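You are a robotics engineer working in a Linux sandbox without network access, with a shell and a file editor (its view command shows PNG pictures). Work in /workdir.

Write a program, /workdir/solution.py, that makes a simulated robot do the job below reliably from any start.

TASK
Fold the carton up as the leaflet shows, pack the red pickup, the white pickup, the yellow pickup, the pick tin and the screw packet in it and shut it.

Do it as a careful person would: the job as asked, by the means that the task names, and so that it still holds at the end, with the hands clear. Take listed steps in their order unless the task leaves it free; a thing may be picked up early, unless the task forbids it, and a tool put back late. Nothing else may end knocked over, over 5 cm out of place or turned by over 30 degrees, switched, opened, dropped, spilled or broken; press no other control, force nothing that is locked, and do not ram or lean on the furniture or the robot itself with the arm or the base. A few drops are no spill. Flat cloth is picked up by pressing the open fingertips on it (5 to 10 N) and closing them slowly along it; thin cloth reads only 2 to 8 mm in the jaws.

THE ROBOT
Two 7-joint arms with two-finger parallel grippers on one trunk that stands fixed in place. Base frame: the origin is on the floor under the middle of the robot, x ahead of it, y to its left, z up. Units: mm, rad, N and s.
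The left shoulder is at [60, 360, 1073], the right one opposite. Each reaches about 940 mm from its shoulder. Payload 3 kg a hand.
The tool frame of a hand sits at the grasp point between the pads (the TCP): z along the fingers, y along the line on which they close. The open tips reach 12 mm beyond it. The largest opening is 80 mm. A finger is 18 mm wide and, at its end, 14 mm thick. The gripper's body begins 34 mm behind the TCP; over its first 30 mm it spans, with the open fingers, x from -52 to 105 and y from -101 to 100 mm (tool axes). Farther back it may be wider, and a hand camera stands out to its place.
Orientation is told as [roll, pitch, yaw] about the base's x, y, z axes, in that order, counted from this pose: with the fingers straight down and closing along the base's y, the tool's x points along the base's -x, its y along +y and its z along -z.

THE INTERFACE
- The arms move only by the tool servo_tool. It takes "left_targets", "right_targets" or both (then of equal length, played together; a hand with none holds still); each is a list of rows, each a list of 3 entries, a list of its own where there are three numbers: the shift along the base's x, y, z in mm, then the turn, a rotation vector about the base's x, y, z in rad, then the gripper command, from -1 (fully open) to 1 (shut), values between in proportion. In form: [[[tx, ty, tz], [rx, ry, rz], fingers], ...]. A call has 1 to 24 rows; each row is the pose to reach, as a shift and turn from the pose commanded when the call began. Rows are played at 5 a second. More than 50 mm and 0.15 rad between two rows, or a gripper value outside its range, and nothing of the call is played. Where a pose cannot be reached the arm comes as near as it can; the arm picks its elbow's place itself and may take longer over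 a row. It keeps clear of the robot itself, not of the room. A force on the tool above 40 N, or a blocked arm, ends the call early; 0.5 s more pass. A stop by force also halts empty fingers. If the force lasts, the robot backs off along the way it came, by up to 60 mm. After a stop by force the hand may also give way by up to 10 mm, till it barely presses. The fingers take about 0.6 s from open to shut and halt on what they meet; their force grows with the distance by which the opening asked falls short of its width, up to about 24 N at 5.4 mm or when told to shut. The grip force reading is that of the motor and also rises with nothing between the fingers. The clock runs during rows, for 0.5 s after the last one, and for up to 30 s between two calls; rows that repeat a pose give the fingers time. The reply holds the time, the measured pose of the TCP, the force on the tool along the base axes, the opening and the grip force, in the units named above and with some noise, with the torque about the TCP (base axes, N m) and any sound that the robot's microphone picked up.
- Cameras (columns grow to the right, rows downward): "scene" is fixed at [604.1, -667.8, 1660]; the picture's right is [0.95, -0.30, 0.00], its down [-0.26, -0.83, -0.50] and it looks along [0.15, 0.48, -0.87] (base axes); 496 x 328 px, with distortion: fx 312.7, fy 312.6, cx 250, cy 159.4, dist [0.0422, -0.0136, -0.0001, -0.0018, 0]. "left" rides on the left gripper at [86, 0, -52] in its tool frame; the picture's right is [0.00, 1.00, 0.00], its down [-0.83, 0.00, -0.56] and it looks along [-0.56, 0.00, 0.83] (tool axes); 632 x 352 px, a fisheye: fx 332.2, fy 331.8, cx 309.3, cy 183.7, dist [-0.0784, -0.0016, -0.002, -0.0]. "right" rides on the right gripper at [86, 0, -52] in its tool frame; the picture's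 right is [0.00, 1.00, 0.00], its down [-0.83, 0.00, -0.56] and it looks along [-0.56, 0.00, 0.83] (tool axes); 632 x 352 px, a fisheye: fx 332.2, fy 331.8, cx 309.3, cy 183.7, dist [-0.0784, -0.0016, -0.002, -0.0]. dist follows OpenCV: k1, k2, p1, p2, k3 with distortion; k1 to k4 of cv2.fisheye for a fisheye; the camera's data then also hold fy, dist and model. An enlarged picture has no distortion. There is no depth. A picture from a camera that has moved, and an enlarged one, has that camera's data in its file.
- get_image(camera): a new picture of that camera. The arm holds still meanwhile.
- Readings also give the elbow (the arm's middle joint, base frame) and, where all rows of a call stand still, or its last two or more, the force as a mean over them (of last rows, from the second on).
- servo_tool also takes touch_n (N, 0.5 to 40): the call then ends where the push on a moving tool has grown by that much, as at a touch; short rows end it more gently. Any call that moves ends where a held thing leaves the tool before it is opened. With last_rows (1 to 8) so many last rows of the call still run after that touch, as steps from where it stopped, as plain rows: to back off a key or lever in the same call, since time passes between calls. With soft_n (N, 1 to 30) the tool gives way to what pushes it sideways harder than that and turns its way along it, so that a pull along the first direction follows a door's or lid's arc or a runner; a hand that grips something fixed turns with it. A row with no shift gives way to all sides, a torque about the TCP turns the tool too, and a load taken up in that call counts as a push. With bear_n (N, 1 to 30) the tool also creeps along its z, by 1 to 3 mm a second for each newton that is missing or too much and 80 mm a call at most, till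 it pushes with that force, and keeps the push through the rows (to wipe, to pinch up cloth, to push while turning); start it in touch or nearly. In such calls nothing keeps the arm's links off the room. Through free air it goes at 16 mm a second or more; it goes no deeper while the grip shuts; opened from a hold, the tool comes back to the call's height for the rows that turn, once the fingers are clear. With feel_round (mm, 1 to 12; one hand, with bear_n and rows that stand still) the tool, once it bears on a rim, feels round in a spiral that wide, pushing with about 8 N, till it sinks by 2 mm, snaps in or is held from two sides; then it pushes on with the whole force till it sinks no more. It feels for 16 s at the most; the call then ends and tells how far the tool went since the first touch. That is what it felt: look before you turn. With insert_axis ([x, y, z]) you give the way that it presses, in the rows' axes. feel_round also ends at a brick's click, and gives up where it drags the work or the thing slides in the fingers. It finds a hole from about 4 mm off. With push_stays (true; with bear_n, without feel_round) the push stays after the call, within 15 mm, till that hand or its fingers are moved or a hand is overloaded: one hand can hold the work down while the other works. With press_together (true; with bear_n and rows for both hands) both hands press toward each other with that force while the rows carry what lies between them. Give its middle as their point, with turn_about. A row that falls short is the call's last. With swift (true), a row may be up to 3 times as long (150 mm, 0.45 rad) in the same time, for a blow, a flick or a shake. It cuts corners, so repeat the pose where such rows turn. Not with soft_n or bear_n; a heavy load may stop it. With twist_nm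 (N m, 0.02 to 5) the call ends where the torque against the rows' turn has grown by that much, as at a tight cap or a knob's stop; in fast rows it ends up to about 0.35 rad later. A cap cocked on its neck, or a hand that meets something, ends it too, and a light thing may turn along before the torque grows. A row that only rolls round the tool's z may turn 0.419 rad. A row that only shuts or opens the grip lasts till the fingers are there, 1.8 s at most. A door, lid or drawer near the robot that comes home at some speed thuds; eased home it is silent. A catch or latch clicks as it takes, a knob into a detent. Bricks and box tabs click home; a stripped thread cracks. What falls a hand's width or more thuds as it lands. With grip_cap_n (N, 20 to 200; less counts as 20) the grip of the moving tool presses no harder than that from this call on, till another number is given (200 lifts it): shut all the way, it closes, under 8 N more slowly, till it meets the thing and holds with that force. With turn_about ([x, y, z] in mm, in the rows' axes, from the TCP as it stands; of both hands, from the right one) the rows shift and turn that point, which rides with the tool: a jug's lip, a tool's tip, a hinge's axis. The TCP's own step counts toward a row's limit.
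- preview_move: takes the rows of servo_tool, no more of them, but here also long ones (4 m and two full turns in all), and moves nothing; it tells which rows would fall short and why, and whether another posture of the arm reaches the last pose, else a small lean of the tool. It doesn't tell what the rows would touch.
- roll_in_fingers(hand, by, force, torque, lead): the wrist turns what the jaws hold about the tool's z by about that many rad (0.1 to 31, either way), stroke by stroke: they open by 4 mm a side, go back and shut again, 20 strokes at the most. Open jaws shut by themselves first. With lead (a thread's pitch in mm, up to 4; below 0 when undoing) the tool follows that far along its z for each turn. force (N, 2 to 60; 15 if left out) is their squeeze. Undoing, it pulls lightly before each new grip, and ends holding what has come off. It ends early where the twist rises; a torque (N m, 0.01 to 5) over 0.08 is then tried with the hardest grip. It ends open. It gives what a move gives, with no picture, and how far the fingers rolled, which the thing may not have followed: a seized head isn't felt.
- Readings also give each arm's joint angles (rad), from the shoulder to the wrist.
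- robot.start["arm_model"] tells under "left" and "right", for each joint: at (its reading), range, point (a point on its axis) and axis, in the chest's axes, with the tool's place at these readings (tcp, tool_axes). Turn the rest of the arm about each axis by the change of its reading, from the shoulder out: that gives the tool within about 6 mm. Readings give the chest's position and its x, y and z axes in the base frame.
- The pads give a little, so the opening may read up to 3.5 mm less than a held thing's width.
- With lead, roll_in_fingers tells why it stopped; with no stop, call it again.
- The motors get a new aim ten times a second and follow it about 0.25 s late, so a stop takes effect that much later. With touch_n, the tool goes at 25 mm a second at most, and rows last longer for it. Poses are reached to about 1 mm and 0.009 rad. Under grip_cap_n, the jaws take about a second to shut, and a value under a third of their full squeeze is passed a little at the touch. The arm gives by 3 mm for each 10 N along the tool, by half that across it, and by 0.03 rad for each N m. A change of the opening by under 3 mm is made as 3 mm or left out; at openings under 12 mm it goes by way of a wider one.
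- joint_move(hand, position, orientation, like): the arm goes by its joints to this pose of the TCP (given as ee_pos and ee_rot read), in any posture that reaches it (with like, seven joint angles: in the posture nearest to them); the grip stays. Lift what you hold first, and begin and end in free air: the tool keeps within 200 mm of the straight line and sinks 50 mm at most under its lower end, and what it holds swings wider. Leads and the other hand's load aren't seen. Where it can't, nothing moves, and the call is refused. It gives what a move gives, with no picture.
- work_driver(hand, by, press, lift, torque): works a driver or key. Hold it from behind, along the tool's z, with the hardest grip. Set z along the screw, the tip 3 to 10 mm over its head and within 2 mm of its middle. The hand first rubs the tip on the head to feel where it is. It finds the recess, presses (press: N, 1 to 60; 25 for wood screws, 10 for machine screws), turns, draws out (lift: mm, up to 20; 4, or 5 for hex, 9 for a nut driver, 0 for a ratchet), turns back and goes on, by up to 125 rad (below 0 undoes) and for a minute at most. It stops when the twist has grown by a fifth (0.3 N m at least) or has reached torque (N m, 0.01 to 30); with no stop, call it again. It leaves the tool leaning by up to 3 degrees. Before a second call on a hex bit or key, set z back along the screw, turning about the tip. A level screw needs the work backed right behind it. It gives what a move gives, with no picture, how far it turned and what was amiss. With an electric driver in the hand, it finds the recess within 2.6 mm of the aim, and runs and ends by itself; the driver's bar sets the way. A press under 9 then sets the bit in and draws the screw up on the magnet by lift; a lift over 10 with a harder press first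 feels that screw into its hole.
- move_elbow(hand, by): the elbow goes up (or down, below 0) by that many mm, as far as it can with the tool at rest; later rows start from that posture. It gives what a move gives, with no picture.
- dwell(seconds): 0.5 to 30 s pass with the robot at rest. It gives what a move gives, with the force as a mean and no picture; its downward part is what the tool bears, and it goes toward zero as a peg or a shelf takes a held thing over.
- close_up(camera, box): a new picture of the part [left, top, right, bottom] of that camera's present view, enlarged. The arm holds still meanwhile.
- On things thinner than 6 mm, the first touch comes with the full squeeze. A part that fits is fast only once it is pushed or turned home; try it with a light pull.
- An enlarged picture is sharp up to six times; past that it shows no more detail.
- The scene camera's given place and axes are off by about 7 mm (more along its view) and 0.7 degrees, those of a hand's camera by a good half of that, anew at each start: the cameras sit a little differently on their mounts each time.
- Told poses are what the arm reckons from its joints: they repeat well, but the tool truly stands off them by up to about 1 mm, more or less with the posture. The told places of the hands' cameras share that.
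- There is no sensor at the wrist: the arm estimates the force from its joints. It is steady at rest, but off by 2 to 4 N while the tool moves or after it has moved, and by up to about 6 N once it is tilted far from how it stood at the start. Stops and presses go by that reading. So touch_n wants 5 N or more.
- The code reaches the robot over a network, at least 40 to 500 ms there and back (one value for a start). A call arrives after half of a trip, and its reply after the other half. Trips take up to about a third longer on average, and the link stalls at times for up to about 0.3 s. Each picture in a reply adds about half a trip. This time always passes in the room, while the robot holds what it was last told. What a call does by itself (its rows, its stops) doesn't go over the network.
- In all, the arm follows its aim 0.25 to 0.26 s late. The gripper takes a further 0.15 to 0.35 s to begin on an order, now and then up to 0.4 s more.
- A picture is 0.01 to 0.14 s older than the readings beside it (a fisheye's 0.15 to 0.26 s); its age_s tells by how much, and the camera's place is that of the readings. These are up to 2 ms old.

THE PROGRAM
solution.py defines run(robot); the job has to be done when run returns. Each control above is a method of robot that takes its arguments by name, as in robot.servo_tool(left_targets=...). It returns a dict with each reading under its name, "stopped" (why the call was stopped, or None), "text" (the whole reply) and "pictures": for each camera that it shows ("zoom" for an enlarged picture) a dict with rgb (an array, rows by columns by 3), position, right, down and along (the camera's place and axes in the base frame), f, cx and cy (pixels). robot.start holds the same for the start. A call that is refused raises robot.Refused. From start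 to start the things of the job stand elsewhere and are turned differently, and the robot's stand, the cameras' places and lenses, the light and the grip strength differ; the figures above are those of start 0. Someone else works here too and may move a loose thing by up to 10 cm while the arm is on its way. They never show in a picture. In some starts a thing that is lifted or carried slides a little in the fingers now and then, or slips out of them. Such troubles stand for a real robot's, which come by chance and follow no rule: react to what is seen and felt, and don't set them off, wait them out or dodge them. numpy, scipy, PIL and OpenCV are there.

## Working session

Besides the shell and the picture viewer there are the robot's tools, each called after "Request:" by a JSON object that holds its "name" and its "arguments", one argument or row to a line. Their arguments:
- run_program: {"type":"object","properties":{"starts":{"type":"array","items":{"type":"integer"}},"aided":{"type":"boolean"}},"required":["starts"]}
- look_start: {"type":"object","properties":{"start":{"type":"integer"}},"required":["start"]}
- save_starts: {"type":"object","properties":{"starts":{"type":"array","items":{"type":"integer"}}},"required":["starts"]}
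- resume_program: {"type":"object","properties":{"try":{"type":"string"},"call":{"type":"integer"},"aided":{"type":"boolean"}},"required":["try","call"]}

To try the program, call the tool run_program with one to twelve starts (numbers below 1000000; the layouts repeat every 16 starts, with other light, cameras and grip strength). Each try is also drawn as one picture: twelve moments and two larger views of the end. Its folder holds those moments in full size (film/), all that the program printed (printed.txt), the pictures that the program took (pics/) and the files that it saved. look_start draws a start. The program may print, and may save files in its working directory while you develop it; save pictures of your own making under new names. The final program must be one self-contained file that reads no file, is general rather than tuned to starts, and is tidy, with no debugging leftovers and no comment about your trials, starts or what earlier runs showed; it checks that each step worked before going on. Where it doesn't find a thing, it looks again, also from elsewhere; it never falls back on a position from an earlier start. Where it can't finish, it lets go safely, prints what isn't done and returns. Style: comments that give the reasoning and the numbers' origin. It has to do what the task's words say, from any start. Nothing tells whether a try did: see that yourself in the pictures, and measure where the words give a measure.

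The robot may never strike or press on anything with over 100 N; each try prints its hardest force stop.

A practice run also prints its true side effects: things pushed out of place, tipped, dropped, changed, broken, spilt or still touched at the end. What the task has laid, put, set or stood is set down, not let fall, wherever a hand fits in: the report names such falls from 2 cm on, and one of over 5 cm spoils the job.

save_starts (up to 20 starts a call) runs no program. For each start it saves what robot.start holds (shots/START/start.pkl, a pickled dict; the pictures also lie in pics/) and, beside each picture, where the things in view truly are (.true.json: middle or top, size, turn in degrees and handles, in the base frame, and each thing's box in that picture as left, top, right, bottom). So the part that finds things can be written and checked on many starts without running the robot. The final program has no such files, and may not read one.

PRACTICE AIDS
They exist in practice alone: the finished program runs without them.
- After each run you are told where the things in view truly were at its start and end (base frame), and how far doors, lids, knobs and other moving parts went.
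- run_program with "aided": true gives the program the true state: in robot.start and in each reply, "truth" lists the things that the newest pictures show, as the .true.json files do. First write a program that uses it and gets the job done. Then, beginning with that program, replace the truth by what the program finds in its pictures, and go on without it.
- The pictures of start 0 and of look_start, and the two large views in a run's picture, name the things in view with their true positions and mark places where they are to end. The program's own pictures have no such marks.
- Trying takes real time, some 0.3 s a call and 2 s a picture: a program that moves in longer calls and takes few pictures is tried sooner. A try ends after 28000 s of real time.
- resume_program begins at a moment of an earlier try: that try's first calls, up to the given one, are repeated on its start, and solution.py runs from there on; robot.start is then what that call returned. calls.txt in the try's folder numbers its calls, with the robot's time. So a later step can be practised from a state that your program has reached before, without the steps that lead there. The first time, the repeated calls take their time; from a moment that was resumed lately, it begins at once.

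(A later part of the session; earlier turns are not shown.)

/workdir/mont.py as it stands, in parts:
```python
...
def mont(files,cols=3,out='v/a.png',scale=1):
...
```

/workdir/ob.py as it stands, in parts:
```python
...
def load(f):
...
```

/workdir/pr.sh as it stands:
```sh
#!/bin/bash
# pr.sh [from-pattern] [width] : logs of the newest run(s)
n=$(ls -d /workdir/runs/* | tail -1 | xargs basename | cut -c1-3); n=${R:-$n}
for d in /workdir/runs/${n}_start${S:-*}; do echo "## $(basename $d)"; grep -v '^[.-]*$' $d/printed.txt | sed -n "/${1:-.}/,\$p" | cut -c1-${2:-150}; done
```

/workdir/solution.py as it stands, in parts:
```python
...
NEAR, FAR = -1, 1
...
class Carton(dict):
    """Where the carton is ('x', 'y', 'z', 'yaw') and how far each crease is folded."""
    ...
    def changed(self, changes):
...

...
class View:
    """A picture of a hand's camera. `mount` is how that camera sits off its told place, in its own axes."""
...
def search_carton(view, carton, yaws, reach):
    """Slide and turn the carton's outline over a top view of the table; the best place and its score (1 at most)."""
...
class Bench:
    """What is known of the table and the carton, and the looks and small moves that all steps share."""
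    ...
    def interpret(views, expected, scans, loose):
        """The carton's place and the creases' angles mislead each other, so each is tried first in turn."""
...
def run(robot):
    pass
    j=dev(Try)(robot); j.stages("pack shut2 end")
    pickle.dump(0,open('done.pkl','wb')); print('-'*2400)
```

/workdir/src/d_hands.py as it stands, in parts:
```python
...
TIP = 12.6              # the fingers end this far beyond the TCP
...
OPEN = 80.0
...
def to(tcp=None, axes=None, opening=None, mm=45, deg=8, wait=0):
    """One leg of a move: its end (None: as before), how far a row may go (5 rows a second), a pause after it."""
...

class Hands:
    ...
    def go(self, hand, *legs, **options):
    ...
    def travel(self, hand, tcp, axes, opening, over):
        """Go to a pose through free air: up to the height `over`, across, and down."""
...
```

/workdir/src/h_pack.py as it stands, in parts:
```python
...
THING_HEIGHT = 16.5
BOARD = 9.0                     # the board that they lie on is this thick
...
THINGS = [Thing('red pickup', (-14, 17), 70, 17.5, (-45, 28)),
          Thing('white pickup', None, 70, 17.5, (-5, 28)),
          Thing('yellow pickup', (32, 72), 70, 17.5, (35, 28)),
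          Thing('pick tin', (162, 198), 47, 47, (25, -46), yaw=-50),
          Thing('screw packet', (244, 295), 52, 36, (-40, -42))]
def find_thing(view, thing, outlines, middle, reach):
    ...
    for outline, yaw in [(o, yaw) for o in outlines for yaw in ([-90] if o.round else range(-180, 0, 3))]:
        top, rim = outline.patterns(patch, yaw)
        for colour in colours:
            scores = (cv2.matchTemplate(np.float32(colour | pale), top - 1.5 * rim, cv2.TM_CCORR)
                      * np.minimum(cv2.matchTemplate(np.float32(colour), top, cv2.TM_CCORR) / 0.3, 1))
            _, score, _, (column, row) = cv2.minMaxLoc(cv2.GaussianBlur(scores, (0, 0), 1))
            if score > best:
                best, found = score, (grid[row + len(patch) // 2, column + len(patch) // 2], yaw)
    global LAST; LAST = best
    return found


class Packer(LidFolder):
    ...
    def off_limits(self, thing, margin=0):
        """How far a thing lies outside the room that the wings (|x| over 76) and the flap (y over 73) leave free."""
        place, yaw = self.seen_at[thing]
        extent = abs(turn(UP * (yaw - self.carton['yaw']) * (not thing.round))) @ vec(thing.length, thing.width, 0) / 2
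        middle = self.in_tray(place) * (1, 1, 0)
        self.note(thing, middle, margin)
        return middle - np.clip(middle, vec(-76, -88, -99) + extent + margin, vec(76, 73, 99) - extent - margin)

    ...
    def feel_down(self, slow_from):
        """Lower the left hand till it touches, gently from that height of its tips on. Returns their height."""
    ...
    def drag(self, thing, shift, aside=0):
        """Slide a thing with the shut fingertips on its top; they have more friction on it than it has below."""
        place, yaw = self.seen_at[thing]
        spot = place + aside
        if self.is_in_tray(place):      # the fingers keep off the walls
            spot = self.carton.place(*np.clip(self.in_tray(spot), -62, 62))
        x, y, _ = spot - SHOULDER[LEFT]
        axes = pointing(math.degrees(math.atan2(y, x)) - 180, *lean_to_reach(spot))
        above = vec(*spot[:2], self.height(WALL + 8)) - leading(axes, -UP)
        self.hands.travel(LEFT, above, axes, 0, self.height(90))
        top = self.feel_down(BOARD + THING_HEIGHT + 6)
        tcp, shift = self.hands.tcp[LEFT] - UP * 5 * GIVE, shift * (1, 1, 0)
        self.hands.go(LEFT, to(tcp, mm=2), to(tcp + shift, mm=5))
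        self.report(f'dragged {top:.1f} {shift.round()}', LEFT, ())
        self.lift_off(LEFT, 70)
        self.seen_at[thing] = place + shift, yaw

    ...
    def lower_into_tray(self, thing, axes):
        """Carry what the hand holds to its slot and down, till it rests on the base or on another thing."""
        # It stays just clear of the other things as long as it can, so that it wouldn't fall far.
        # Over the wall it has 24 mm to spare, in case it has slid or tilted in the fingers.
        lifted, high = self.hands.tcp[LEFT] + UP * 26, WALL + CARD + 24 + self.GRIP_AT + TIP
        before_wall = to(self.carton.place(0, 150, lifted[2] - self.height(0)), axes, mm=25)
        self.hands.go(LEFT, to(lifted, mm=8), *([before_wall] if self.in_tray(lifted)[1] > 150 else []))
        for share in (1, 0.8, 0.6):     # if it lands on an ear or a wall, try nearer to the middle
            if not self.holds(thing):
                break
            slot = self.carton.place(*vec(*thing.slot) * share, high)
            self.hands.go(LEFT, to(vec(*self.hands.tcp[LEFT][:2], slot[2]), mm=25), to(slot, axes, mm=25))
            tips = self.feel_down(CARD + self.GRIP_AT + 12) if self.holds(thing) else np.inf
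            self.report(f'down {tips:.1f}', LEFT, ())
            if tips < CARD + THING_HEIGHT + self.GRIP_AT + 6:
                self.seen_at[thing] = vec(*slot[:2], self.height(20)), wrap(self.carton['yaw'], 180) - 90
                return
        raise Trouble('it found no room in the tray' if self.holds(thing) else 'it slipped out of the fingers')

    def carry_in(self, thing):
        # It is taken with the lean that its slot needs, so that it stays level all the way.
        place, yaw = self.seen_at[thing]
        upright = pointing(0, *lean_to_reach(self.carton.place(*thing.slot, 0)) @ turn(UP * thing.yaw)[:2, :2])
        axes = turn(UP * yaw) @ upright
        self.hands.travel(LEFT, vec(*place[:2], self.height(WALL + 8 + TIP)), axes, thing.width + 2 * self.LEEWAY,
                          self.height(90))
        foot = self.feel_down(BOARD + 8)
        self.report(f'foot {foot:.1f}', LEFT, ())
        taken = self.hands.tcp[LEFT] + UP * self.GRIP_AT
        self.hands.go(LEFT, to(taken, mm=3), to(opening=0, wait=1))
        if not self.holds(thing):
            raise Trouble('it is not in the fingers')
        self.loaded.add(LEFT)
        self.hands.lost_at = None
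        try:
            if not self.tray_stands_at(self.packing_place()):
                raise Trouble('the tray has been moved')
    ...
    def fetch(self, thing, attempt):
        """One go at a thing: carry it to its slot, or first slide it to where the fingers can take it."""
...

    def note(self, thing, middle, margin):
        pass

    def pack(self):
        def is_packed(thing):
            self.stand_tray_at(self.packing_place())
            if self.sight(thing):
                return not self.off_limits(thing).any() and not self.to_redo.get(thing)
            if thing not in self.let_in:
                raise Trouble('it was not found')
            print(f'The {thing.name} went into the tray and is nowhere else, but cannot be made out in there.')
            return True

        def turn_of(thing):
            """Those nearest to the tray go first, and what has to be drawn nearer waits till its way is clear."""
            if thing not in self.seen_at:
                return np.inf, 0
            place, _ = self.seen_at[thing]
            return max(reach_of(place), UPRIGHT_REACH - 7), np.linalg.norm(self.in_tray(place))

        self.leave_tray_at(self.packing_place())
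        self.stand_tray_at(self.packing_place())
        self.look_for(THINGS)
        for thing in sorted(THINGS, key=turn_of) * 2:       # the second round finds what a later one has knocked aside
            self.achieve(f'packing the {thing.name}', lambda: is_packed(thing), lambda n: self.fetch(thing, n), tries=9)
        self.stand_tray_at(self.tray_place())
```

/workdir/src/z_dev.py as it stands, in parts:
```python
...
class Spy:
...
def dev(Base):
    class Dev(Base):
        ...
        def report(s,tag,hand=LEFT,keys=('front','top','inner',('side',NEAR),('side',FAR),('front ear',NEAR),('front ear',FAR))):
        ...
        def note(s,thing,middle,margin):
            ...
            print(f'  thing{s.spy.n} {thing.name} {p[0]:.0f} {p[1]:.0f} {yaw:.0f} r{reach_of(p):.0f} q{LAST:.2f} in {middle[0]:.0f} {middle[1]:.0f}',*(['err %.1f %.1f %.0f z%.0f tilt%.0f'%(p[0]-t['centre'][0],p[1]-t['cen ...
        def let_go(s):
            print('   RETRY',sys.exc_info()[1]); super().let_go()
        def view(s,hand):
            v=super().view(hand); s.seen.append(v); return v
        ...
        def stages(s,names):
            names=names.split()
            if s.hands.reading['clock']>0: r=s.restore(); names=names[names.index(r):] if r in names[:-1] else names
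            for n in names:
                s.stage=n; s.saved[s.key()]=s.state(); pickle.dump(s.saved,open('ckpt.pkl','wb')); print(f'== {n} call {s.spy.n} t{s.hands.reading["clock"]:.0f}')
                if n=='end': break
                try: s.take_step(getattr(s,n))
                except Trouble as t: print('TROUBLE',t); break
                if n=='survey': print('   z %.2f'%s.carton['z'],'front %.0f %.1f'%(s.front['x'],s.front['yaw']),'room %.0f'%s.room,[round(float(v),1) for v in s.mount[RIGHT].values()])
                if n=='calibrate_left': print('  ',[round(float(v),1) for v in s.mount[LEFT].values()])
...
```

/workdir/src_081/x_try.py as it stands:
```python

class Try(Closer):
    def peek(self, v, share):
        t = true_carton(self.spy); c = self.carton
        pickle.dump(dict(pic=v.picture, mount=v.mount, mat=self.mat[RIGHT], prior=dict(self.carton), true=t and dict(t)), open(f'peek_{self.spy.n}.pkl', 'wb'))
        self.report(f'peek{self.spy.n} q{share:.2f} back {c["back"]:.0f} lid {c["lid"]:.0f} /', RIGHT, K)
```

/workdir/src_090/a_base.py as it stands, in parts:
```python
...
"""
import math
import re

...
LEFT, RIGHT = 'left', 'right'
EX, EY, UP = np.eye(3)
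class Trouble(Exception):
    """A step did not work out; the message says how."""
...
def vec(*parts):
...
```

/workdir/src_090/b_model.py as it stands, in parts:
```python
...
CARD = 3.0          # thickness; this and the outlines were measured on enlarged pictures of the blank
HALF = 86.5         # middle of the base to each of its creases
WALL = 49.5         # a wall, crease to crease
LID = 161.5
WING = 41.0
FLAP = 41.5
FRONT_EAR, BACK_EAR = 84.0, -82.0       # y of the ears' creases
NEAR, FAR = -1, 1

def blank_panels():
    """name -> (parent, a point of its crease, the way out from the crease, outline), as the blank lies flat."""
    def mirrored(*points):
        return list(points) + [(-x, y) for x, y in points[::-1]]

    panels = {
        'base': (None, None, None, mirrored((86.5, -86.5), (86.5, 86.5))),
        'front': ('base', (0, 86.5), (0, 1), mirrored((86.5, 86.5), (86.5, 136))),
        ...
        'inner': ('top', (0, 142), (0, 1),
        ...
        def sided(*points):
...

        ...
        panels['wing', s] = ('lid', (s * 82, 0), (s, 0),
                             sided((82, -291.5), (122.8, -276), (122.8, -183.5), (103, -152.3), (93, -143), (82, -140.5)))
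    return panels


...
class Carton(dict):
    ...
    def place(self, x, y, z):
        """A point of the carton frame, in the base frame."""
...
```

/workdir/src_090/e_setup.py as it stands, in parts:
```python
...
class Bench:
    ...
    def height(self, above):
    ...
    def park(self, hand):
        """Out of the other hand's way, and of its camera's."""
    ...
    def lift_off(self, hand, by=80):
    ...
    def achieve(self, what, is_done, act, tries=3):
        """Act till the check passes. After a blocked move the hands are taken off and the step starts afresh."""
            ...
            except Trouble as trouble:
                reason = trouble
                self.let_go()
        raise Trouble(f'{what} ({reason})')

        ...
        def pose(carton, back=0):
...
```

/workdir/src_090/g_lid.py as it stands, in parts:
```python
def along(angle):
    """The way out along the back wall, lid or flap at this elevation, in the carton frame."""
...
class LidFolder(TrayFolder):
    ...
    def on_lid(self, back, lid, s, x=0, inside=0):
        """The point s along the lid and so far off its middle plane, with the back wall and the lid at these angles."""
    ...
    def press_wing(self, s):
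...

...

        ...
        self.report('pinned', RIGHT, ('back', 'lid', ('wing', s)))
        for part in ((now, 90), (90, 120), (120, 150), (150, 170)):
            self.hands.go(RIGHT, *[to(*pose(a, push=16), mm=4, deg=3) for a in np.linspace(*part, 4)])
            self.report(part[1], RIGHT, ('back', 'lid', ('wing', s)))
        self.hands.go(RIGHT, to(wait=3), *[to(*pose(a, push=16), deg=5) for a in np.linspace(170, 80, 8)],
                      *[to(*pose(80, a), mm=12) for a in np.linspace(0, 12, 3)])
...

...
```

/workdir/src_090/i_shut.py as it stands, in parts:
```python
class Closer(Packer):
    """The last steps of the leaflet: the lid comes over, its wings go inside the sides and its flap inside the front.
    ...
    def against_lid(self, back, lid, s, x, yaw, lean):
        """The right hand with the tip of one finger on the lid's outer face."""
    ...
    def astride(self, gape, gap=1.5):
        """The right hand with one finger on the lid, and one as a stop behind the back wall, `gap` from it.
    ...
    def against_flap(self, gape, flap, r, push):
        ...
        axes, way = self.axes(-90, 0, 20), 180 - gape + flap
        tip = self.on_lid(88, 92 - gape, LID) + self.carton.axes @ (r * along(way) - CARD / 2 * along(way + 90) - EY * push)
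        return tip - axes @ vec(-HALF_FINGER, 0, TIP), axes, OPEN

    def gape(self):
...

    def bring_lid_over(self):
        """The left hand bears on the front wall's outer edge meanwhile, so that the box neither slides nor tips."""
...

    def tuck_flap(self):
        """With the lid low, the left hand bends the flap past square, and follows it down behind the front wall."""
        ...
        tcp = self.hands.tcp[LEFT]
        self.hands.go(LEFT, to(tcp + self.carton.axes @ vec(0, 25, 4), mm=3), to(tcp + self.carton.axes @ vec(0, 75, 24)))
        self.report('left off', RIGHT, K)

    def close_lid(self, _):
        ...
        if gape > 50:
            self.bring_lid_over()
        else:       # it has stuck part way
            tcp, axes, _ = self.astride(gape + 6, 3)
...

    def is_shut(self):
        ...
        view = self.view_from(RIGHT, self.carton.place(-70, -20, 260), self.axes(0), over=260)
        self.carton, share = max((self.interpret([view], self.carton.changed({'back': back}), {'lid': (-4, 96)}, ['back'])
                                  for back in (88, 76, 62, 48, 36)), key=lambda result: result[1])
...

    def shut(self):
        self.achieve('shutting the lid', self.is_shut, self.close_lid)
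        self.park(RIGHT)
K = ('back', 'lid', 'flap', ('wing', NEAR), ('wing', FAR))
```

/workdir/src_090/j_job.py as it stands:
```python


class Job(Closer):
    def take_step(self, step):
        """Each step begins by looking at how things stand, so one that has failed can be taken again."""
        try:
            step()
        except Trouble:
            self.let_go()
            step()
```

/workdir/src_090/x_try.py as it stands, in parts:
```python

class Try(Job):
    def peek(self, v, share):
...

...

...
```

```bash
cd /workdir; rm runs/091_start25/ckpt.pkl; ls runs/092_start25
```

```text
calls.txt
film
film.png
pics
printed.txt
solution.py
```

Request:
{"name": "resume_program", "arguments": {
  "try": "084_start25",
  "call": 344,
  "aided": true
}}

```text
start 25: the program ran to its end; ended at 1078 s after 212 calls; force stops 1, the hardest at 45 N; side effects: none; picture: runs/093_start25/film.png
truly, at the start (base frame, mm): carton middle [722.0, -211.0, 741.0], turned -162.0 degrees; red pickup middle [820.0, 116.0, 758.0], turned -74.0 degrees; carton inside top [722.0, -212.0, 743.0], turned -162.0 degrees; white pickup middle [765.0, 96.0, 758.0], turned -83.0 degrees; yellow pickup middle [710.0, 77.0, 758.0], turned -76.0 degrees; pick tin middle [628.0, 107.0, 757.0], turned -68.0 degrees; screw packet middle [644.0, 28.0, 757.0], turned -84.0 degrees; carton right front ear middle [581.0, -139.0, 741.0], turned to -0.0 degrees (shut 90.0, open 0.0); carton right side middle [616.0, -246.0, 741.0], turned to 0.0 degrees (shut 90.0, open 0.0); carton front wall middle [687.0, -105.0, 741.0], turned to -0.0 degrees (shut 90.0, open 0.0); carton wall top middle [678.0, -79.0, 741.0], turned to -0.0 degrees (shut 90.0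, open 0.0); carton right back ear middle [651.0, -351.0, 741.0], turned to 0.0 degrees (shut 90.0, open 0.0); carton inner wall middle [669.0, -53.0, 741.0], turned to -0.0 degrees (shut 90.0, open 0.0); grey t-shirt middle [715.0, 356.0, 781.0], its own corners (two of the hem, then the upper outer ends) [[579.0, 400.0, 742.0], [715.0, 374.0, 741.0], [629.0, 279.0, 743.0], [645.0, 434.0, 741.0]], the middle of its top edge [854.0, 347.0, 749.0], 13% lying open; packing board middle [720.0, 85.0, 744.0], turned -78.0 degrees; carton back wall middle [757.0, -317.0, 741.0], turned to -0.0 degrees (shut 90.0, open 0.0)
truly, at the end (base frame, mm): carton middle [627.0, -111.0, 741.0], turned -179.0 degrees; red pickup middle [580.0, -74.0, 752.0], turned -89.0 degrees; carton inside top [627.0, -113.0, 743.0], turned -179.0 degrees; white pickup middle [621.0, -79.0, 752.0], turned -89.0 degrees; yellow pickup middle [661.0, -82.0, 752.0], turned -89.0 degrees; pick tin middle [649.0, -148.0, 751.0], turned -17.0 degrees; screw packet middle [586.0, -140.0, 751.0], turned -89.0 degrees; carton wall top middle [626.0, -27.0, 791.0], turned to 79.7 degrees (shut 90.0, open 0.0); grey t-shirt middle [715.0, 356.0, 781.0], its own corners (two of the hem, then the upper outer ends) [[579.0, 400.0, 742.0], [715.0, 374.0, 741.0], [629.0, 279.0, 743.0], [645.0, 434.0, 741.0]], the middle of its top edge [854.0, 347.0, 749.0], 13% lying open; carton front wall middle [626.0, -24.0, 766.0], turned to 89.5 degrees (shut 90.0, open 0.0); packing board middle [718.0, 87.0, 744.0], turned -79.0 degrees; carton inner wall middle [626.0, -31.0, 768.0], turned to 99.4 degrees (shut 90.0, open 0.0); carton lid flap middle [628.0, -177.0, 950.0], turned to 47.0 degrees (shut 90.0, open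 0.0); carton lid middle [629.0, -211.0, 860.0], turned to 49.7 degrees (shut 90.0, open 0.0); carton right side middle [542.0, -112.0, 766.0], turned to 91.6 degrees (shut 90.0, open 0.0); carton right lid wing middle [549.0, -193.0, 859.0], turned to 97.9 degrees (shut 90.0, open 0.0)
truly, parts that move: carton right front ear turns from 90 (shut) to 0 (open) degrees: -0 at the start, -0 to 89.6 on the way, 89.6 at the end; carton right side turns from 90 (shut) to 0 (open) degrees: 0 at the start, 0 to 91.6 on the way, 91.6 at the end; carton front wall turns from 90 (shut) to 0 (open) degrees: -0 at the start, -0 to 89.9 on the way, 89.5 at the end; carton wall top turns from 90 (shut) to 0 (open) degrees: -0 at the start, -0 to 82 on the way, 79.7 at the end; carton right back ear turns from 90 (shut) to 0 (open) degrees: 0 at the start, 0 to 118.2 on the way, 94.1 at the end; carton inner wall turns from 90 (shut) to 0 (open) degrees: -0 at the start, -0 to 99.8 on the way, 99.4 at the end; carton back wall turns from 90 (shut) to 0 (open) degrees: -0 at the start, -0 to 90.6 on the way, 52.1 at the end; carton left side turns from 90 (shut) to 0 (open) degrees: 90.8 at the start, 90.6 to 91.5 on the way, 91.5 at the end
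5 -0.12 0.28 2.35 0.04 0.91 -1.27] R[0.84 -0.24 -1.23 2.30 -0.28 0.93 -1.78]
== end call 556 t1078
---------------------------------------------------------------------------------------------------------------------------------------------------------------------------------------------------------------------------------------------------------------------------------------------------------------------------------------------------------------------------------------------------------------------------------------------------------------------------------------------------------------------------------------------------------------------------------------------------------------------------------------------------------------------------------------------------------------------------------------------------------------------------------------------------------------------------------------------------------------------------------------------------------------------------------------------------------------------------------------------------------------------------------------------------------------------------------------------------------------------------------------------------------------------------------------------------------------------------------------------------------------------------------------------------------------------------------------------------------------------------------------------------------------------------------------------------------------------------------------------------------------------------------------------------------------------------------------------------------------------------------------------------------------------------------------------------------------------------------------------------------------------------------------------------------------------------------------------------------------------------------------------------------------------------------------------------------------------------------------------------------------------------------------------------------------------------------------------------------------------------------------------------------------------------------------------------------------------------------------------------------------------------------------------------------------------------------------------------------------------------------------------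---------------------------------------------------------------------------------------------------
```

```bash
cd /workdir; R=093 ./pr.sh "== shut2" 170 | grep -v "see[0-9]* r" | head -70; ls runs/093_start25/pics | grep png | tail -8 | tr '\n' ' '; ls runs/093_start25/film
```

```text
## 093_start25
== shut2 call 518 t979
   peek522 q0.80 back 35 lid -2 / e[-0 0 -0] F[0 0 -0] w80 BA35 LI-1 FL56 Wn98 Wf98 d 0 -0 -0
   steady e[-0 -0 5] F[-3 1 11] w80 BA35 LI-1 FL56 Wn98 Wf98 d 0 -0 -0
   raised e[-1 -0 0] F[-1 -0 -0] w76 BA91 LI18 FL56 Wn98 Wf98 d 0 -0 -0
   47 e[-1 -0 0] F[-1 1 0] w76 BA91 LI41 FL56 Wn98 Wf97 d 0 -0 -0
   home e[0 1 5] F[-2 -1 8] w76 BA91 LI86 FL35 Wn98 Wf97 d 0 2 -0
   off e[-0 0 0] F[-2 0 -1] w76 BA79 LI59 FL35 Wn98 Wf97 d 0 1 -0
   peek539 q0.85 back 54 lid 46 / e[-0 0 0] F[-1 -1 1] w80 BA52 LI49 FL47 Wn98 Wf97 d -0 -1 1
   steady e[1 0 5] F[1 -0 12] w80 BA52 LI49 FL47 Wn98 Wf97 d -0 -1 1
   raised e[-1 0 1] F[-2 0 1] w76 BA61 LI55 FL47 Wn98 Wf97 d -0 -1 1
   47 e[3 -11 12] F[-3 -15 24] w77 BA67 LI61 FL47 Wn102 Wf103 d -0 0 1
   STOP stopped in row 8 (right hand): the force on the tool passed its limit at 45 N (the readings are from after the
   RETRY stopped in row 8 (right hand): the force on the tool passed its limit at 45 N (the readings are from after the stop); the commanded pose is now the measured one
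   peek555 q0.55 back 89 lid 88 / e[-0 -1 0] F[-0 -2 -0] w80 BA52 LI50 FL47 Wn98 Wf98 d 1 27 -1
   wound 556 ['right'] L[0.05 -0.12 0.28 2.35 0.04 0.91 -1.27] R[0.84 -0.24 -1.23 2.30 -0.28 0.93 -1.78]
== end call 556 t1078
562_right.png 565_left.png 568_right.png 571_left.png 574_right.png 578_right.png 596_right.png 613_right.png 00_728s.png
01_769s.png
02_769s.png
03_809s.png
04_853s.png
05_898s.png
06_898s.png
07_946s.png
08_1000s.png
09_1054s.png
10_1054s.png
11_1078s.png
```

```bash
cd /workdir; grep -h "peek" runs/08[3-9]*/printed.txt | cut -c1-110; python -c "
from mont import mont
p='runs/093_start25/pics/'
mont([p+f'{n}.png' for n in ('596_right','613_right')],cols=2)"
```

```text
   peek508 q0.88 back 30 lid 3 / e[-1 1 0] F[1 -2 -2] w80 BA34 LI-1 FL57 Wn98 Wf98 d 1 0 -1
   peek529 q0.95 back 87 lid 92 / e[-1 1 1] F[0 -1 -1] w80 BA88 LI93 FL86 Wn98 Wf98 d 1 -1 -1
   peek494 q0.93 back 33 lid 2 / e[-1 -1 0] F[-1 -0 -1] w80 BA35 LI-1 FL56 Wn98 Wf98 d 1 0 -0
   peek515 q0.95 back 87 lid 92 / e[-1 -1 0] F[-1 0 0] w80 BA88 LI94 FL86 Wn98 Wf98 d -0 0 0
   peek490 q0.92 back 34 lid -0 / e[-1 1 -0] F[-2 2 1] w80 BA35 LI-1 FL56 Wn98 Wf98 d 2 1 -1
   peek511 q0.94 back 87 lid 91 / e[-2 1 0] F[-0 2 1] w80 BA88 LI94 FL86 Wn98 Wf98 d 1 1 -1
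   peek488 q0.93 back 34 lid -1 / e[-1 -1 -0] F[1 -2 -0] w80 BA34 LI-1 FL57 Wn98 Wf98 d 3 -0 -0
   peek509 q0.94 back 87 lid 91 / e[-1 -1 -0] F[1 -2 -1] w80 BA88 LI93 FL87 Wn98 Wf98 d 2 0 0
   peek495 q0.87 back 33 lid 1 / e[-1 0 -0] F[1 0 -0] w80 BA35 LI-1 FL56 Wn98 Wf98 d 2 -1 -1
   peek516 q0.95 back 87 lid 91 / e[-1 -0 1] F[0 -1 0] w80 BA88 LI93 FL87 Wn98 Wf98 d 1 -1 0
   peek499 q0.63 back 30 lid 1 / e[-2 2 -1] F[-2 1 -1] w80 BA35 LI-1 FL56 Wn99 Wf98 d 3 -4 -2
   peek520 q0.94 back 86 lid 93 / e[-2 1 -1] F[-2 0 0] w80 BA88 LI94 FL86 Wn98 Wf98 d -0 -0 -0
```

View /workdir/v/a.png

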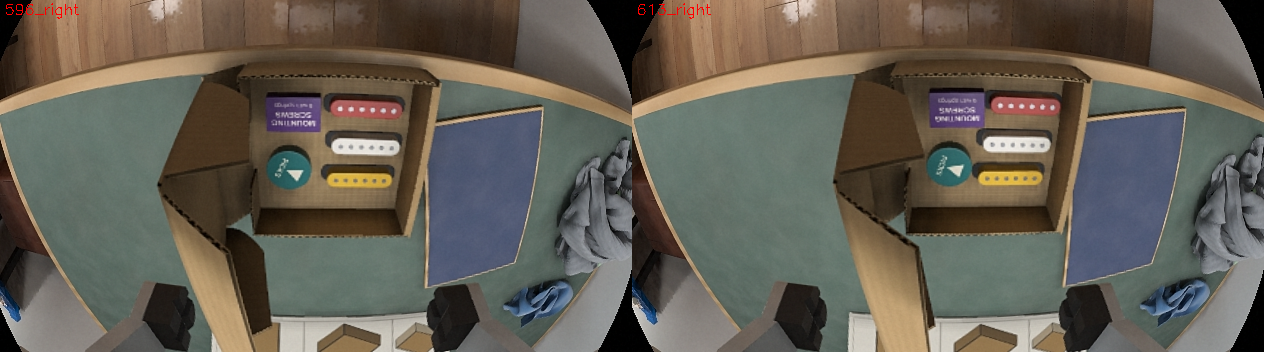

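```bash
cd /workdir; cat > pk.py <<'E'
import glob,pickle,time,sys
from solution import *
for f in sorted(glob.glob('runs/0[89]*/peek_*.pkl')):
    d=pickle.load(open(f,'rb')); v=View(d['pic'],d['mount'],d['mat']); t=d['true']
    prior=Carton(d['prior']); prior.update(x=t['x']+3,y=t['y']-(27 if '555' in f else 3),flap=56)
    t0=time.time(); R=[]
    for back,lid in ((88,92),(70,62),(52,49),(35,0)):
        e=prior.changed({'back':back,'lid':lid})
        m=search_carton(v,e,np.arange(-30,31,3),120)[0]
        R+=[Bench.interpret([v],c,{'lid':(-4,96)},['back','flap']) for c in (e,m)]
    c,q=max(R,key=lambda r:r[1])
    print(f[5:],' '.join('%.2f'%r[1] for r in R),'| %.0f/%.0f %.0f/%.0f %.0f/%.0f'%(c['back'],t['back'],c['lid'],t['lid'],c['flap'],t['flap']),np.round([c[k]-t[k] for k in('x','y','yaw')]),'%.0fs'%(time.time()-t0))
E
python pk.py
```

```text
080_start10/peek_437.pkl 0.66 0.71 0.65 0.36 0.52 0.14 0.83 0.84 | 34/35 -0/-1 55/56 [-1.  2. -0.] 4s
080_start10/peek_458.pkl 0.91 0.91 0.91 0.21 0.52 0.12 0.49 0.17 | 87/89 91/93 56/87 [-1.  2. -0.] 4s
081_start12/peek_422.pkl 0.79 0.76 0.68 0.28 0.55 0.45 0.86 0.86 | 34/35 -0/-1 56/56 [-2. -0.  1.] 4s
081_start12/peek_443.pkl 0.91 0.91 0.91 0.26 0.52 0.19 0.44 0.17 | 87/88 92/93 56/86 [-2.  0.  0.] 4s
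081_start2/peek_422.pkl 0.73 0.73 0.64 0.30 0.51 0.51 0.86 0.86 | 32/35 2/-1 56/56 [-2.  1.  1.] 4s
081_start2/peek_443.pkl 0.94 0.94 0.91 0.29 0.55 0.55 0.46 0.17 | 87/88 92/93 56/86 [-1.  1.  1.] 4s
081_start4/peek_437.pkl 0.75 0.75 0.64 0.19 0.51 0.50 0.85 0.84 | 32/33 1/-1 57/57 [-2. -1.  0.] 4s
081_start4/peek_458.pkl 0.95 0.95 0.95 0.35 0.55 0.38 0.50 0.15 | 87/88 92/94 56/86 [-1.  0. -0.] 4s
084_start16/peek_508.pkl 0.79 0.79 0.64 0.27 0.51 0.36 0.88 0.88 | 30/34 3/-1 56/57 [-1. -0.  1.] 4s
084_start16/peek_529.pkl 0.95 0.95 0.95 0.27 0.53 0.30 0.55 0.35 | 87/88 92/93 53/86 [-1.  0.  1.] 4s
084_start17/peek_494.pkl 0.85 0.85 0.71 0.19 0.51 0.39 0.93 0.93 | 33/35 1/-1 56/56 [-1. -0.  0.] 4s
084_start17/peek_515.pkl 0.94 0.94 0.92 0.21 0.55 0.17 0.50 0.20 | 87/88 92/94 56/86 [ 0. -0. -0.] 4s
084_start23/peek_490.pkl 0.80 0.80 0.72 0.29 0.63 0.51 0.92 0.92 | 34/35 -0/-1 55/56 [-2. -1.  1.] 4s
084_start23/peek_511.pkl 0.94 0.94 0.91 0.28 0.56 0.17 0.50 0.17 | 87/88 91/94 56/86 [-1. -1.  1.] 4s
084_start24/peek_488.pkl 0.82 0.82 0.73 0.16 0.51 0.20 0.93 0.93 | 33/34 -1/-1 56/57 [-3.  0.  0.] 4s
084_start24/peek_509.pkl 0.95 0.94 0.84 0.23 0.56 0.17 0.56 0.19 | 87/88 91/93 56/87 [-2. -0. -0.] 4s
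084_start27/peek_495.pkl 0.70 0.73 0.48 0.27 0.70 0.17 0.88 0.88 | 34/35 -0/-1 57/56 [-2.  1.  1.] 4s
084_start27/peek_516.pkl 0.96 0.96 0.95 0.31 0.58 0.19 0.54 0.20 | 87/88 91/93 56/87 [-1.  1. -0.] 4s
084_start31/peek_499.pkl 0.53 0.66 0.46 0.26 0.50 0.62 0.71 0.74 | 31/35 2/-1 46/56 [-2.  3.  1.] 4s
084_start31/peek_520.pkl 0.94 0.94 0.93 0.34 0.56 0.29 0.58 0.39 | 86/88 93/94 56/86 [0. 0. 0.] 5s
093_start25/peek_522.pkl 0.73 0.77 0.69 0.35 0.57 0.43 0.91 0.91 | 35/35 -2/-1 58/56 [-0.  0.  0.] 5s
093_start25/peek_539.pkl 0.74 0.21 0.81 0.24 0.87 0.87 0.66 0.24 | 54/52 46/49 59/47 [ 0.  1. -0.] 4s
093_start25/peek_555.pkl 0.57 0.78 0.46 0.41 0.53 0.89 0.51 0.21 | 52/52 49/50 47/47 [ 1.  0. -1.] 4s
```

```bash
cd /workdir; python - <<'E'
p='src/i_shut.py'; s=open(p).read()
a=s.index('        self.carton, share = max((self.interpret'); b=s.index('    def shut(self)')
s=s[:a]+'''        fits = []
        for back, lid in ((88, 92), (70, 62), (52, 49), (35, 0)):       # from shut to wide open
            expected = self.carton.changed({'back': back, 'lid': lid})
            moved, _ = search_carton(view, expected, np.arange(-30, 31, 3), 120)
            fits += [self.interpret([view], carton, {'lid': (-4, 96)}, ['back']) for carton in (expected, moved)]
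        carton, share = max(fits, key=lambda fit: fit[1])
        if share < 0.5:
            raise Trouble('the carton does not look as it should')
        self.carton = carton
        self.peek(view, share)
        return self.gape() < 3.5 and share > 0.8        # a shut box shows nearly all of its plain outline

'''+s[b:]
a=s.index('    def bring_lid_over'); b=s.index('    def tuck_flap')
s=s[:a]+'''    def steady_box(self):
        """The left hand bears on the front wall's outer edge, so that the box neither slides nor tips."""
        axes = self.axes(-90, 0, 28)
        tcp = self.carton.place(0, HALF, WALL + CARD) - axes[:, 2] * TIP
        self.hands.travel(LEFT, tcp + UP * 12, axes, OPEN, self.height(110))
        if not self.hands.go(LEFT, to(tcp - UP * 12, mm=1.5), touch_n=6):
            raise Trouble('the front wall was not felt')
        self.hands.go(LEFT, to(self.hands.tcp[LEFT] - UP * 5, mm=2))
        self.report('steady', LEFT, K)

    def bring_lid_over(self):
        """Both fingers raise the lid near its end. Then the hand turns about one, till the other is behind the wall."""
        back, lid = self.carton['back'] - 4, self.carton['lid']
        tcp, axes, _ = self.against_lid(back, lid, 142, -45, 90, -48)
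        self.hands.travel(RIGHT, tcp - axes[:, 2] * 50, axes, self.FORK, self.height(260))
        self.hands.go(RIGHT, to(tcp, mm=15), *[to(*self.against_lid(*k, 142, -45, 90, -48), mm=12)
                                               for k in np.linspace((back, lid), (88, 22), 7)])
        self.report('raised', RIGHT, K)
        self.hands.go(RIGHT, *[to(*self.against_lid(88, 22 + 4 * t, 142, -45 * (1 - t), 90 * (1 - t), -48), mm=12)
                               for t in np.linspace(0, 1, 7)],
                      *[to(*self.against_lid(89, 26 + 14 * t, 142 - 72 * t, 0, 0, -48 - 3 * t), mm=8)
                        for t in np.linspace(0, 1, 5)], to(*self.astride(47), mm=2.5, deg=2.3))

    def bring_lid_over_again(self):
        """A lid that has been down is creased and no longer raises the back wall, so the lower finger does that."""
        tcp, axes, _ = self.astride(47)
        behind = self.carton.axes @ vec(0, -100, -14)
        self.hands.travel(RIGHT, tcp + behind, axes, self.FORK, self.height(260))
        self.hands.go(RIGHT, to(tcp + self.carton.axes @ vec(0, -14, -14), mm=6), to(tcp, mm=3))

'''+s[b:]
s=s.replace('''            self.bring_lid_over()
''','''            self.steady_box()
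            if self.carton['lid'] < 20:
                self.bring_lid_over()
            else:
                self.bring_lid_over_again()
            self.report('47', RIGHT, K)
            self.lift_off(LEFT, 8)
            self.hands.go(LEFT, to(self.carton.place(0, 150, 90), self.axes(-90, 0, 20)))
''')
open(p,'w').write(s)
E
grep -n "shut2" runs/093_start25/printed.txt; grep -n " 979\.[0-9] s\| 978\.[0-9] s" runs/093_start25/calls.txt; sed -n '/574/,/580/p' runs/093_start25/calls.txt | head; tail -1 runs/093_start25/calls.txt; ./mk Try "shut2 end"
```

```text
55:== shut2 call 518 t979
517:517 978.6 s servo_tool
518:518 978.7 s get_image
272 574.1 s servo_tool
273 579.4 s servo_tool
274 581.4 s servo_tool
275 585.8 s servo_tool
276 586.5 s servo_tool
277 591.5 s servo_tool
278 592.6 s servo_tool
279 593.6 s servo_tool
280 593.6 s get_image
281 594.9 s servo_tool
556 1077.8 s servo_tool
```

```bash
cd /workdir; ./mk Try "pack shut2 end"; sed -i "s/print('-'\*2400)/print('-'*300)/" mk
```

```text
(no output)
```

Request:
{"name": "resume_program", "arguments": {
  "try": "084_start25",
  "call": 344,
  "aided": true
}}

```text
start 25: the program ran to its end; ended at 1073 s after 203 calls; force stops 0; side effects: none; picture: runs/094_start25/film.png
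truly, at the start (base frame, mm): carton middle [722.0, -211.0, 741.0], turned -162.0 degrees; red pickup middle [820.0, 116.0, 758.0], turned -74.0 degrees; carton inside top [722.0, -212.0, 743.0], turned -162.0 degrees; white pickup middle [765.0, 96.0, 758.0], turned -83.0 degrees; yellow pickup middle [710.0, 77.0, 758.0], turned -76.0 degrees; pick tin middle [628.0, 107.0, 757.0], turned -68.0 degrees; screw packet middle [644.0, 28.0, 757.0], turned -84.0 degrees; carton right front ear middle [581.0, -139.0, 741.0], turned to -0.0 degrees (shut 90.0, open 0.0); carton right side middle [616.0, -246.0, 741.0], turned to 0.0 degrees (shut 90.0, open 0.0); carton front wall middle [687.0, -105.0, 741.0], turned to -0.0 degrees (shut 90.0, open 0.0); carton wall top middle [678.0, -79.0, 741.0], turned to -0.0 degrees (shut 90.0, open 0.0); carton right back ear middle [651.0, -351.0, 741.0], turned to 0.0 degrees (shut 90.0, open 0.0); carton inner wall middle [669.0, -53.0, 741.0], turned to -0.0 degrees (shut 90.0, open 0.0); grey t-shirt middle [715.0, 356.0, 781.0], its own corners (two of the hem, then the upper outer ends) [[579.0, 400.0, 742.0], [715.0, 374.0, 741.0], [629.0, 279.0, 743.0], [645.0, 434.0, 741.0]], the middle of its top edge [854.0, 347.0, 749.0], 13% lying open; packing board middle [720.0, 85.0, 744.0], turned -78.0 degrees; carton back wall middle [757.0, -317.0, 741.0], turned to -0.0 degrees (shut 90.0, open 0.0)
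truly, at the end (base frame, mm): carton middle [626.0, -128.0, 741.0], turned 179.0 degrees; red pickup middle [585.0, -99.0, 752.0], turned -91.0 degrees; carton inside top [626.0, -129.0, 743.0], turned 179.0 degrees; white pickup middle [625.0, -96.0, 752.0], turned -91.0 degrees; yellow pickup middle [665.0, -99.0, 752.0], turned -91.0 degrees; pick tin middle [653.0, -173.0, 751.0], turned -26.0 degrees; screw packet middle [587.0, -168.0, 751.0], turned -91.0 degrees; grey t-shirt middle [715.0, 356.0, 781.0], its own corners (two of the hem, then the upper outer ends) [[579.0, 400.0, 742.0], [715.0, 374.0, 741.0], [629.0, 279.0, 743.0], [645.0, 434.0, 741.0]], the middle of its top edge [854.0, 347.0, 749.0], 13% lying open; carton wall top middle [627.0, -44.0, 791.0], turned to 81.0 degrees (shut 90.0, open 0.0); packing board middle [717.0, 78.0, 744.0], turned -76.0 degrees; carton front wall middle [627.0, -41.0, 766.0], turned to 89.5 degrees (shut 90.0, open 0.0); carton inner wall middle [627.0, -48.0, 767.0], turned to 98.0 degrees (shut 90.0, open 0.0); carton right side middle [540.0, -127.0, 766.0], turned to 90.8 degrees (shut 90.0, open 0.0); carton right lid wing middle [546.0, -131.0, 771.0], turned to 97.3 degrees (shut 90.0, open 0.0); carton lid middle [626.0, -135.0, 790.0], turned to 93.2 degrees (shut 90.0, open 0.0); carton right back ear middle [566.0, -210.0, 766.0], turned to 89.5 degrees (shut 90.0, open 0.0)
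truly, parts that move: carton right front ear turns from 90 (shut) to 0 (open) degrees: -0 at the start, -0 to 89.6 on the way, 89.6 at the end; carton right side turns from 90 (shut) to 0 (open) degrees: 0 at the start, 0 to 91 on the way, 90.8 at the end; carton front wall turns from 90 (shut) to 0 (open) degrees: -0 at the start, -0 to 89.9 on the way, 89.5 at the end; carton wall top turns from 90 (shut) to 0 (open) degrees: -0 at the start, -0 to 82 on the way, 81 at the end; carton right back ear turns from 90 (shut) to 0 (open) degrees: 0 at the start, 0 to 93.7 on the way, 89.5 at the end; carton inner wall turns from 90 (shut) to 0 (open) degrees: -0 at the start, -0 to 98.5 on the way, 98 at the end; carton back wall turns from 90 (shut) to 0 (open) degrees: -0 at the start, -0 to 90.6 on the way, 87.5 at the end; carton left side turns from 90 (shut) to 0 (open) degrees: 90.8 at the start, 90.6 to 90.8 on the way, 90.6 at the end
6 -0.12 0.27 2.34 0.04 0.92 -1.26] R[1.08 -0.56 -1.39 2.27 -0.64 1.08 -1.51]
== end call 547 t1073
-------------------------------------------------------------------------------------------------------------------------------------------------------------------------------------------------------------------------------------------------------------------------------------------------------------------------------------------------------------------------------------------------------------------------------------------------------------------------------------------------------------------------------------------------------------------------------------------------------------------------------------------------------------------------------------------------------------------------------------------------------------------------------------------------------------------------------------------------------------------------------------------------------------------------------------------------------------------------------------------------------------------------------------------------------------------------------------------------------------------------------------------------------------------------------------------------------------------------------------------------------------------------------------------------------------------------------------------------------------------------------------------------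-----------------------------------------------------------------------------------------------------------------------------------------------------------------------------------------------------------------------------------------------------------------------------------------------------------------------------------------------------------------------------------------------------------------------------------------------------------------------------------------------------------------------------------------------------------------------------------------------------------------------------------------------------------------------------------------------------------------------------------------------------------------------------------------------------------------------------------------------------------------------------------------------------------------------------------------------------------------------------------------------------------------------------------------------------------------------------------------------
```

```bash
cd /workdir; ./pr.sh "== shut2" 170 | grep -v "see[0-9]* r" | head -70
```

```text
## 094_start25
== shut2 call 507 t961
   peek511 q0.72 back 36 lid -2 / e[0 0 0] F[-2 -1 1] w80 BA35 LI-1 FL56 Wn98 Wf98 d 1 -0 0
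   steady e[0 -1 5] F[-1 0 11] w80 BA35 LI-1 FL56 Wn98 Wf98 d 1 -0 0
   raised e[-1 0 0] F[-2 0 -1] w76 BA91 LI19 FL56 Wn98 Wf98 d 1 -0 0
   47 e[-0 -0 0] F[-1 0 -0] w76 BA91 LI41 FL56 Wn98 Wf97 d 1 -0 0
   home e[1 0 5] F[-5 -3 8] w76 BA91 LI86 FL34 Wn98 Wf97 d 1 2 0
   off e[0 -0 0] F[-1 -1 -0] w76 BA78 LI59 FL34 Wn98 Wf97 d 1 2 0
   peek528 q0.82 back 54 lid 46 / e[0 0 0] F[1 -0 -1] w80 BA52 LI49 FL47 Wn98 Wf97 d 0 -0 1
   steady e[1 0 5] F[-0 0 10] w80 BA52 LI49 FL47 Wn98 Wf97 d 0 -0 1
   47 e[0 0 1] F[-2 -0 -0] w76 BA88 LI52 FL47 Wn98 Wf97 d 0 -0 1
   22 e[0 -0 0] F[-2 -0 0] w76 BA87 LI71 FL47 Wn98 Wf97 d 0 2 1
   bent e[1 1 -2] F[2 3 -2] w80 BA86 LI68 FL109 Wn98 Wf97 d 0 2 1
   in e[0 -1 2] F[-2 -3 3] w76 BA87 LI82 FL108 Wn97 Wf97 d 0 1 0
   left off e[-0 0 1] F[-3 -1 2] w76 BA87 LI83 FL92 Wn97 Wf97 d 0 1 0
   home e[-0 0 1] F[-2 -2 1] w76 BA88 LI93 FL92 Wn97 Wf97 d 0 1 0
   off e[-0 0 -0] F[-1 0 -1] w76 BA88 LI93 FL86 Wn97 Wf97 d 0 1 0
   peek546 q0.87 back 87 lid 92 / e[-0 1 0] F[-1 -1 -0] w80 BA88 LI93 FL86 Wn97 Wf97 d -1 -0 -0
   wound 547 ['right'] L[0.06 -0.12 0.27 2.34 0.04 0.92 -1.26] R[1.08 -0.56 -1.39 2.27 -0.64 1.08 -1.51]
== end call 547 t1073
```

```bash
cd /workdir; python - <<'E'
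def sub(p,*pairs):
    s=open(p).read()
    for a,b in pairs:
        assert a in s,(p,a); s=s.replace(a,b)
    open(p,'w').write(s)
sub('src/h_pack.py',
("    global LAST; LAST = best\n","    global LAST; LAST = best  # DEV\n"),
("        self.note(thing, middle, margin)\n","        self.note(thing, middle, margin)  # DEV\n"),
("    def note(self, thing, middle, margin):\n        pass\n\n",""),
("        top = self.feel_down(BOARD + THING_HEIGHT + 6)\n","        self.feel_down(BOARD + THING_HEIGHT + 6)\n"),
("f'dragged {top:.1f} {shift.round()}'","f'dragged {shift.round()}'"),
("        foot = self.feel_down(BOARD + 8)\n        self.report(f'foot {foot:.1f}', LEFT, ())\n","        self.feel_down(BOARD + 8)\n"),
("            self.report(f'down {tips:.1f}', LEFT, ())\n",""),
("""        for thing in sorted(THINGS, key=turn_of) * 2:       # the second round finds what a later one has knocked aside
            self.achieve(f'packing the {thing.name}', lambda: is_packed(thing), lambda n: self.fetch(thing, n), tries=9)
""","""        order = sorted(THINGS, key=turn_of)
        for thing in order:
            with contextlib.suppress(Trouble):      # it gets another turn when the others are out of its way
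                pack_one(thing)
        for thing in order:                         # this round also finds what a later one has knocked aside
            pack_one(thing)
"""),
("        def turn_of(thing):","""        def pack_one(thing):
            self.achieve(f'packing the {thing.name}', lambda: is_packed(thing), lambda n: self.fetch(thing, n), tries=9)

        def turn_of(thing):"""))
sub('src/a_base.py',("import math\n","import contextlib\nimport math\n"))
sub('src/i_shut.py',("        self.peek(view, share)\n","        self.peek(view, share)  # DEV\n"),("'flap', ('wing', NEAR), ('wing', FAR))\n","'flap', ('wing', NEAR), ('wing', FAR))  # DEV\n"),("share > 0.8 ","share > 0.7 "))
sub('src/g_lid.py',("""        for part in ((now, 90), (90, 120), (120, 150), (150, 170)):
            self.hands.go(RIGHT, *[to(*pose(a, push=16), mm=4, deg=3) for a in np.linspace(*part, 4)])
            self.report(part[1], RIGHT, ('back', 'lid', ('wing', s)))
""","""        self.hands.go(RIGHT, *[to(*pose(a, push=16), mm=4, deg=3) for a in np.linspace(now, 170, 14)])
        self.report(170, RIGHT, ('back', 'lid', ('wing', s)))
"""))
sub('src/e_setup.py',("""                reason = trouble
""","""                print(f'Trouble with {what}: {trouble}.')
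                reason = trouble
"""))
sub('src/z_dev.py',("""        def let_go(s):
            print('   RETRY',sys.exc_info()[1]); super().let_go()
""","""        def feel_down(s,z):
            t=super().feel_down(z); s.report(f'felt {t:.1f}',LEFT,()); return t
"""),("try: s.take_step(getattr(s,n))","try: take_step(s,getattr(s,n))"))
sub('src/x_try.py',("class Try(Job)","class Try(Closer)"))
open('src/j_job.py','w').write('''

# ---------------------------------------------------------------- the whole job

def take_step(job, step):
    """Each step begins by looking at how things stand, so one that has failed can be taken again."""
    try:
        step()
    except Trouble as trouble:
        print(f'Taking a step again after trouble with {trouble}.')
        job.let_go()
        step()


def give_up(job):
    job.let_go()
    for hand in (LEFT, RIGHT):
        with contextlib.suppress(Blocked):
            job.park(hand)


def run(robot):
    job = Closer(robot)
    stages = {'laying out the blank': (job.survey, job.lay_blank, job.calibrate_left),
              'the sides and their ears': (job.fold_sides, job.fold_ears, job.stand_sides),
              'the front wall': (job.fold_front,),
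              'the back wall': (job.fold_back,),
              "the lid's wings and flap": (job.start_wings, job.fold_wings, job.fold_flap),
              'packing': (job.pack,),
              'shutting the lid': (job.shut,)}
    for done, steps in enumerate(stages.values()):
        try:
            for step in steps:
                take_step(job, step)
        except Exception as trouble:        # whatever it is, the hands must not be left pressing or holding
            give_up(job)
            print(f'Gave up: {trouble}. Not done: {"; ".join(list(stages)[done:])}.')
            return
    print('The carton is folded, packed and shut.')
''')
E
cat > fin <<'E'
#!/bin/bash
cd /workdir; cat src/[a-j]_*.py | grep -v '^ *self\.report(\|# DEV$' > solution.py
python - <<'F'
import ast,re
s=open('solution.py').read(); ast.parse(s)
for i,l in enumerate(s.split('\n'),1):
    if len(l)>120: print('long',i,len(l))
for n in set(re.findall(r'^(?:def|class) (\w+)|^    def (\w+)|^([A-Z_]+) =',s,re.M)):
    n=''.join(n)
    if len(re.findall(r'\b'+n+r'\b',s))<2 and n!='run': print('unused',n)
print(s.count('\n'),'lines')
F
python -m pyflakes solution.py 2>&1 | head
E
chmod +x fin; ./fin; grep -n "^def run" solution.py
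```

```text
long 97 122
long 1683 124
long 1727 122
unused FLAP
unused WING
1806 lines
python3.13: No module named pyflakes
1789:def run(robot):
```

```bash
cd /workdir; python - <<'E'
def sub(p,*pairs):
    s=open(p).read()
    for a,b in pairs:
        assert a in s,(p,a); s=s.replace(a,b)
    open(p,'w').write(s)
sub('src/a_base.py',("WING = 41.0\nFLAP = 41.5\n",""))
sub('src/b_model.py',("""                             sided((82, -291.5), (122.8, -276), (122.8, -183.5), (103, -152.3), (93, -143), (82, -140.5)))
""","""                             sided((82, -291.5), (122.8, -276), (122.8, -183.5), (103, -152.3), (93, -143),
                                   (82, -140.5)))
""")) if 'wing' in open('src/b_model.py').read() and 'blank_panels' in open('src/b_model.py').read() else None
sub('src/i_shut.py',("""        tip = self.on_lid(88, 92 - gape, LID) + self.carton.axes @ (r * along(way) - CARD / 2 * along(way + 90) - EY * push)
""","""        from_crease = r * along(way) - CARD / 2 * along(way + 90) - EY * push
        tip = self.on_lid(88, 92 - gape, LID) + self.carton.axes @ from_crease
"""),("""        self.hands.go(LEFT, to(tcp + self.carton.axes @ vec(0, 25, 4), mm=3), to(tcp + self.carton.axes @ vec(0, 75, 24)))
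""","""        self.hands.go(LEFT, to(tcp + self.carton.axes @ vec(0, 25, 4), mm=3),
                      to(tcp + self.carton.axes @ vec(0, 75, 24)))
"""))
E
./fin
```

```text
long 97 122
long 1683 124
long 1727 122
unused FLAP
unused WING
1806 lines
python3.13: No module named pyflakes
Traceback (most recent call last):
  File "<stdin>", line 6, in <module>
  File "<stdin>", line 4, in sub
AssertionError: ('src/a_base.py', 'WING = 41.0\nFLAP = 41.5\n')
```

```bash
cd /workdir; cat > ed.py <<'E'
import glob
def sub(*pairs):
    for a,b in pairs:
        hits=[p for p in glob.glob('/workdir/src/*.py') if a in open(p).read()]
        assert len(hits)==1,(hits,a)
        s=open(hits[0]).read(); assert s.count(a)==1,(s.count(a),a); open(hits[0],'w').write(s.replace(a,b))
E
python - <<'E'
from ed import sub
sub(("WING = 41.0\nFLAP = 41.5\n",""),("""                             sided((82, -291.5), (122.8, -276), (122.8, -183.5), (103, -152.3), (93, -143), (82, -140.5)))
""","""                             sided((82, -291.5), (122.8, -276), (122.8, -183.5), (103, -152.3), (93, -143),
                                   (82, -140.5)))
"""),("""        tip = self.on_lid(88, 92 - gape, LID) + self.carton.axes @ (r * along(way) - CARD / 2 * along(way + 90) - EY * push)
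""","""        from_crease = r * along(way) - CARD / 2 * along(way + 90) - EY * push
        tip = self.on_lid(88, 92 - gape, LID) + self.carton.axes @ from_crease
"""),("""        self.hands.go(LEFT, to(tcp + self.carton.axes @ vec(0, 25, 4), mm=3), to(tcp + self.carton.axes @ vec(0, 75, 24)))
""","""        self.hands.go(LEFT, to(tcp + self.carton.axes @ vec(0, 25, 4), mm=3),
                      to(tcp + self.carton.axes @ vec(0, 75, 24)))
"""))
E
sed -i '/pyflakes/d' fin; ./fin; rm -rf src_095; cp -r src src_095; cp solution.py final_095.py
```

```text
1807 lines
```

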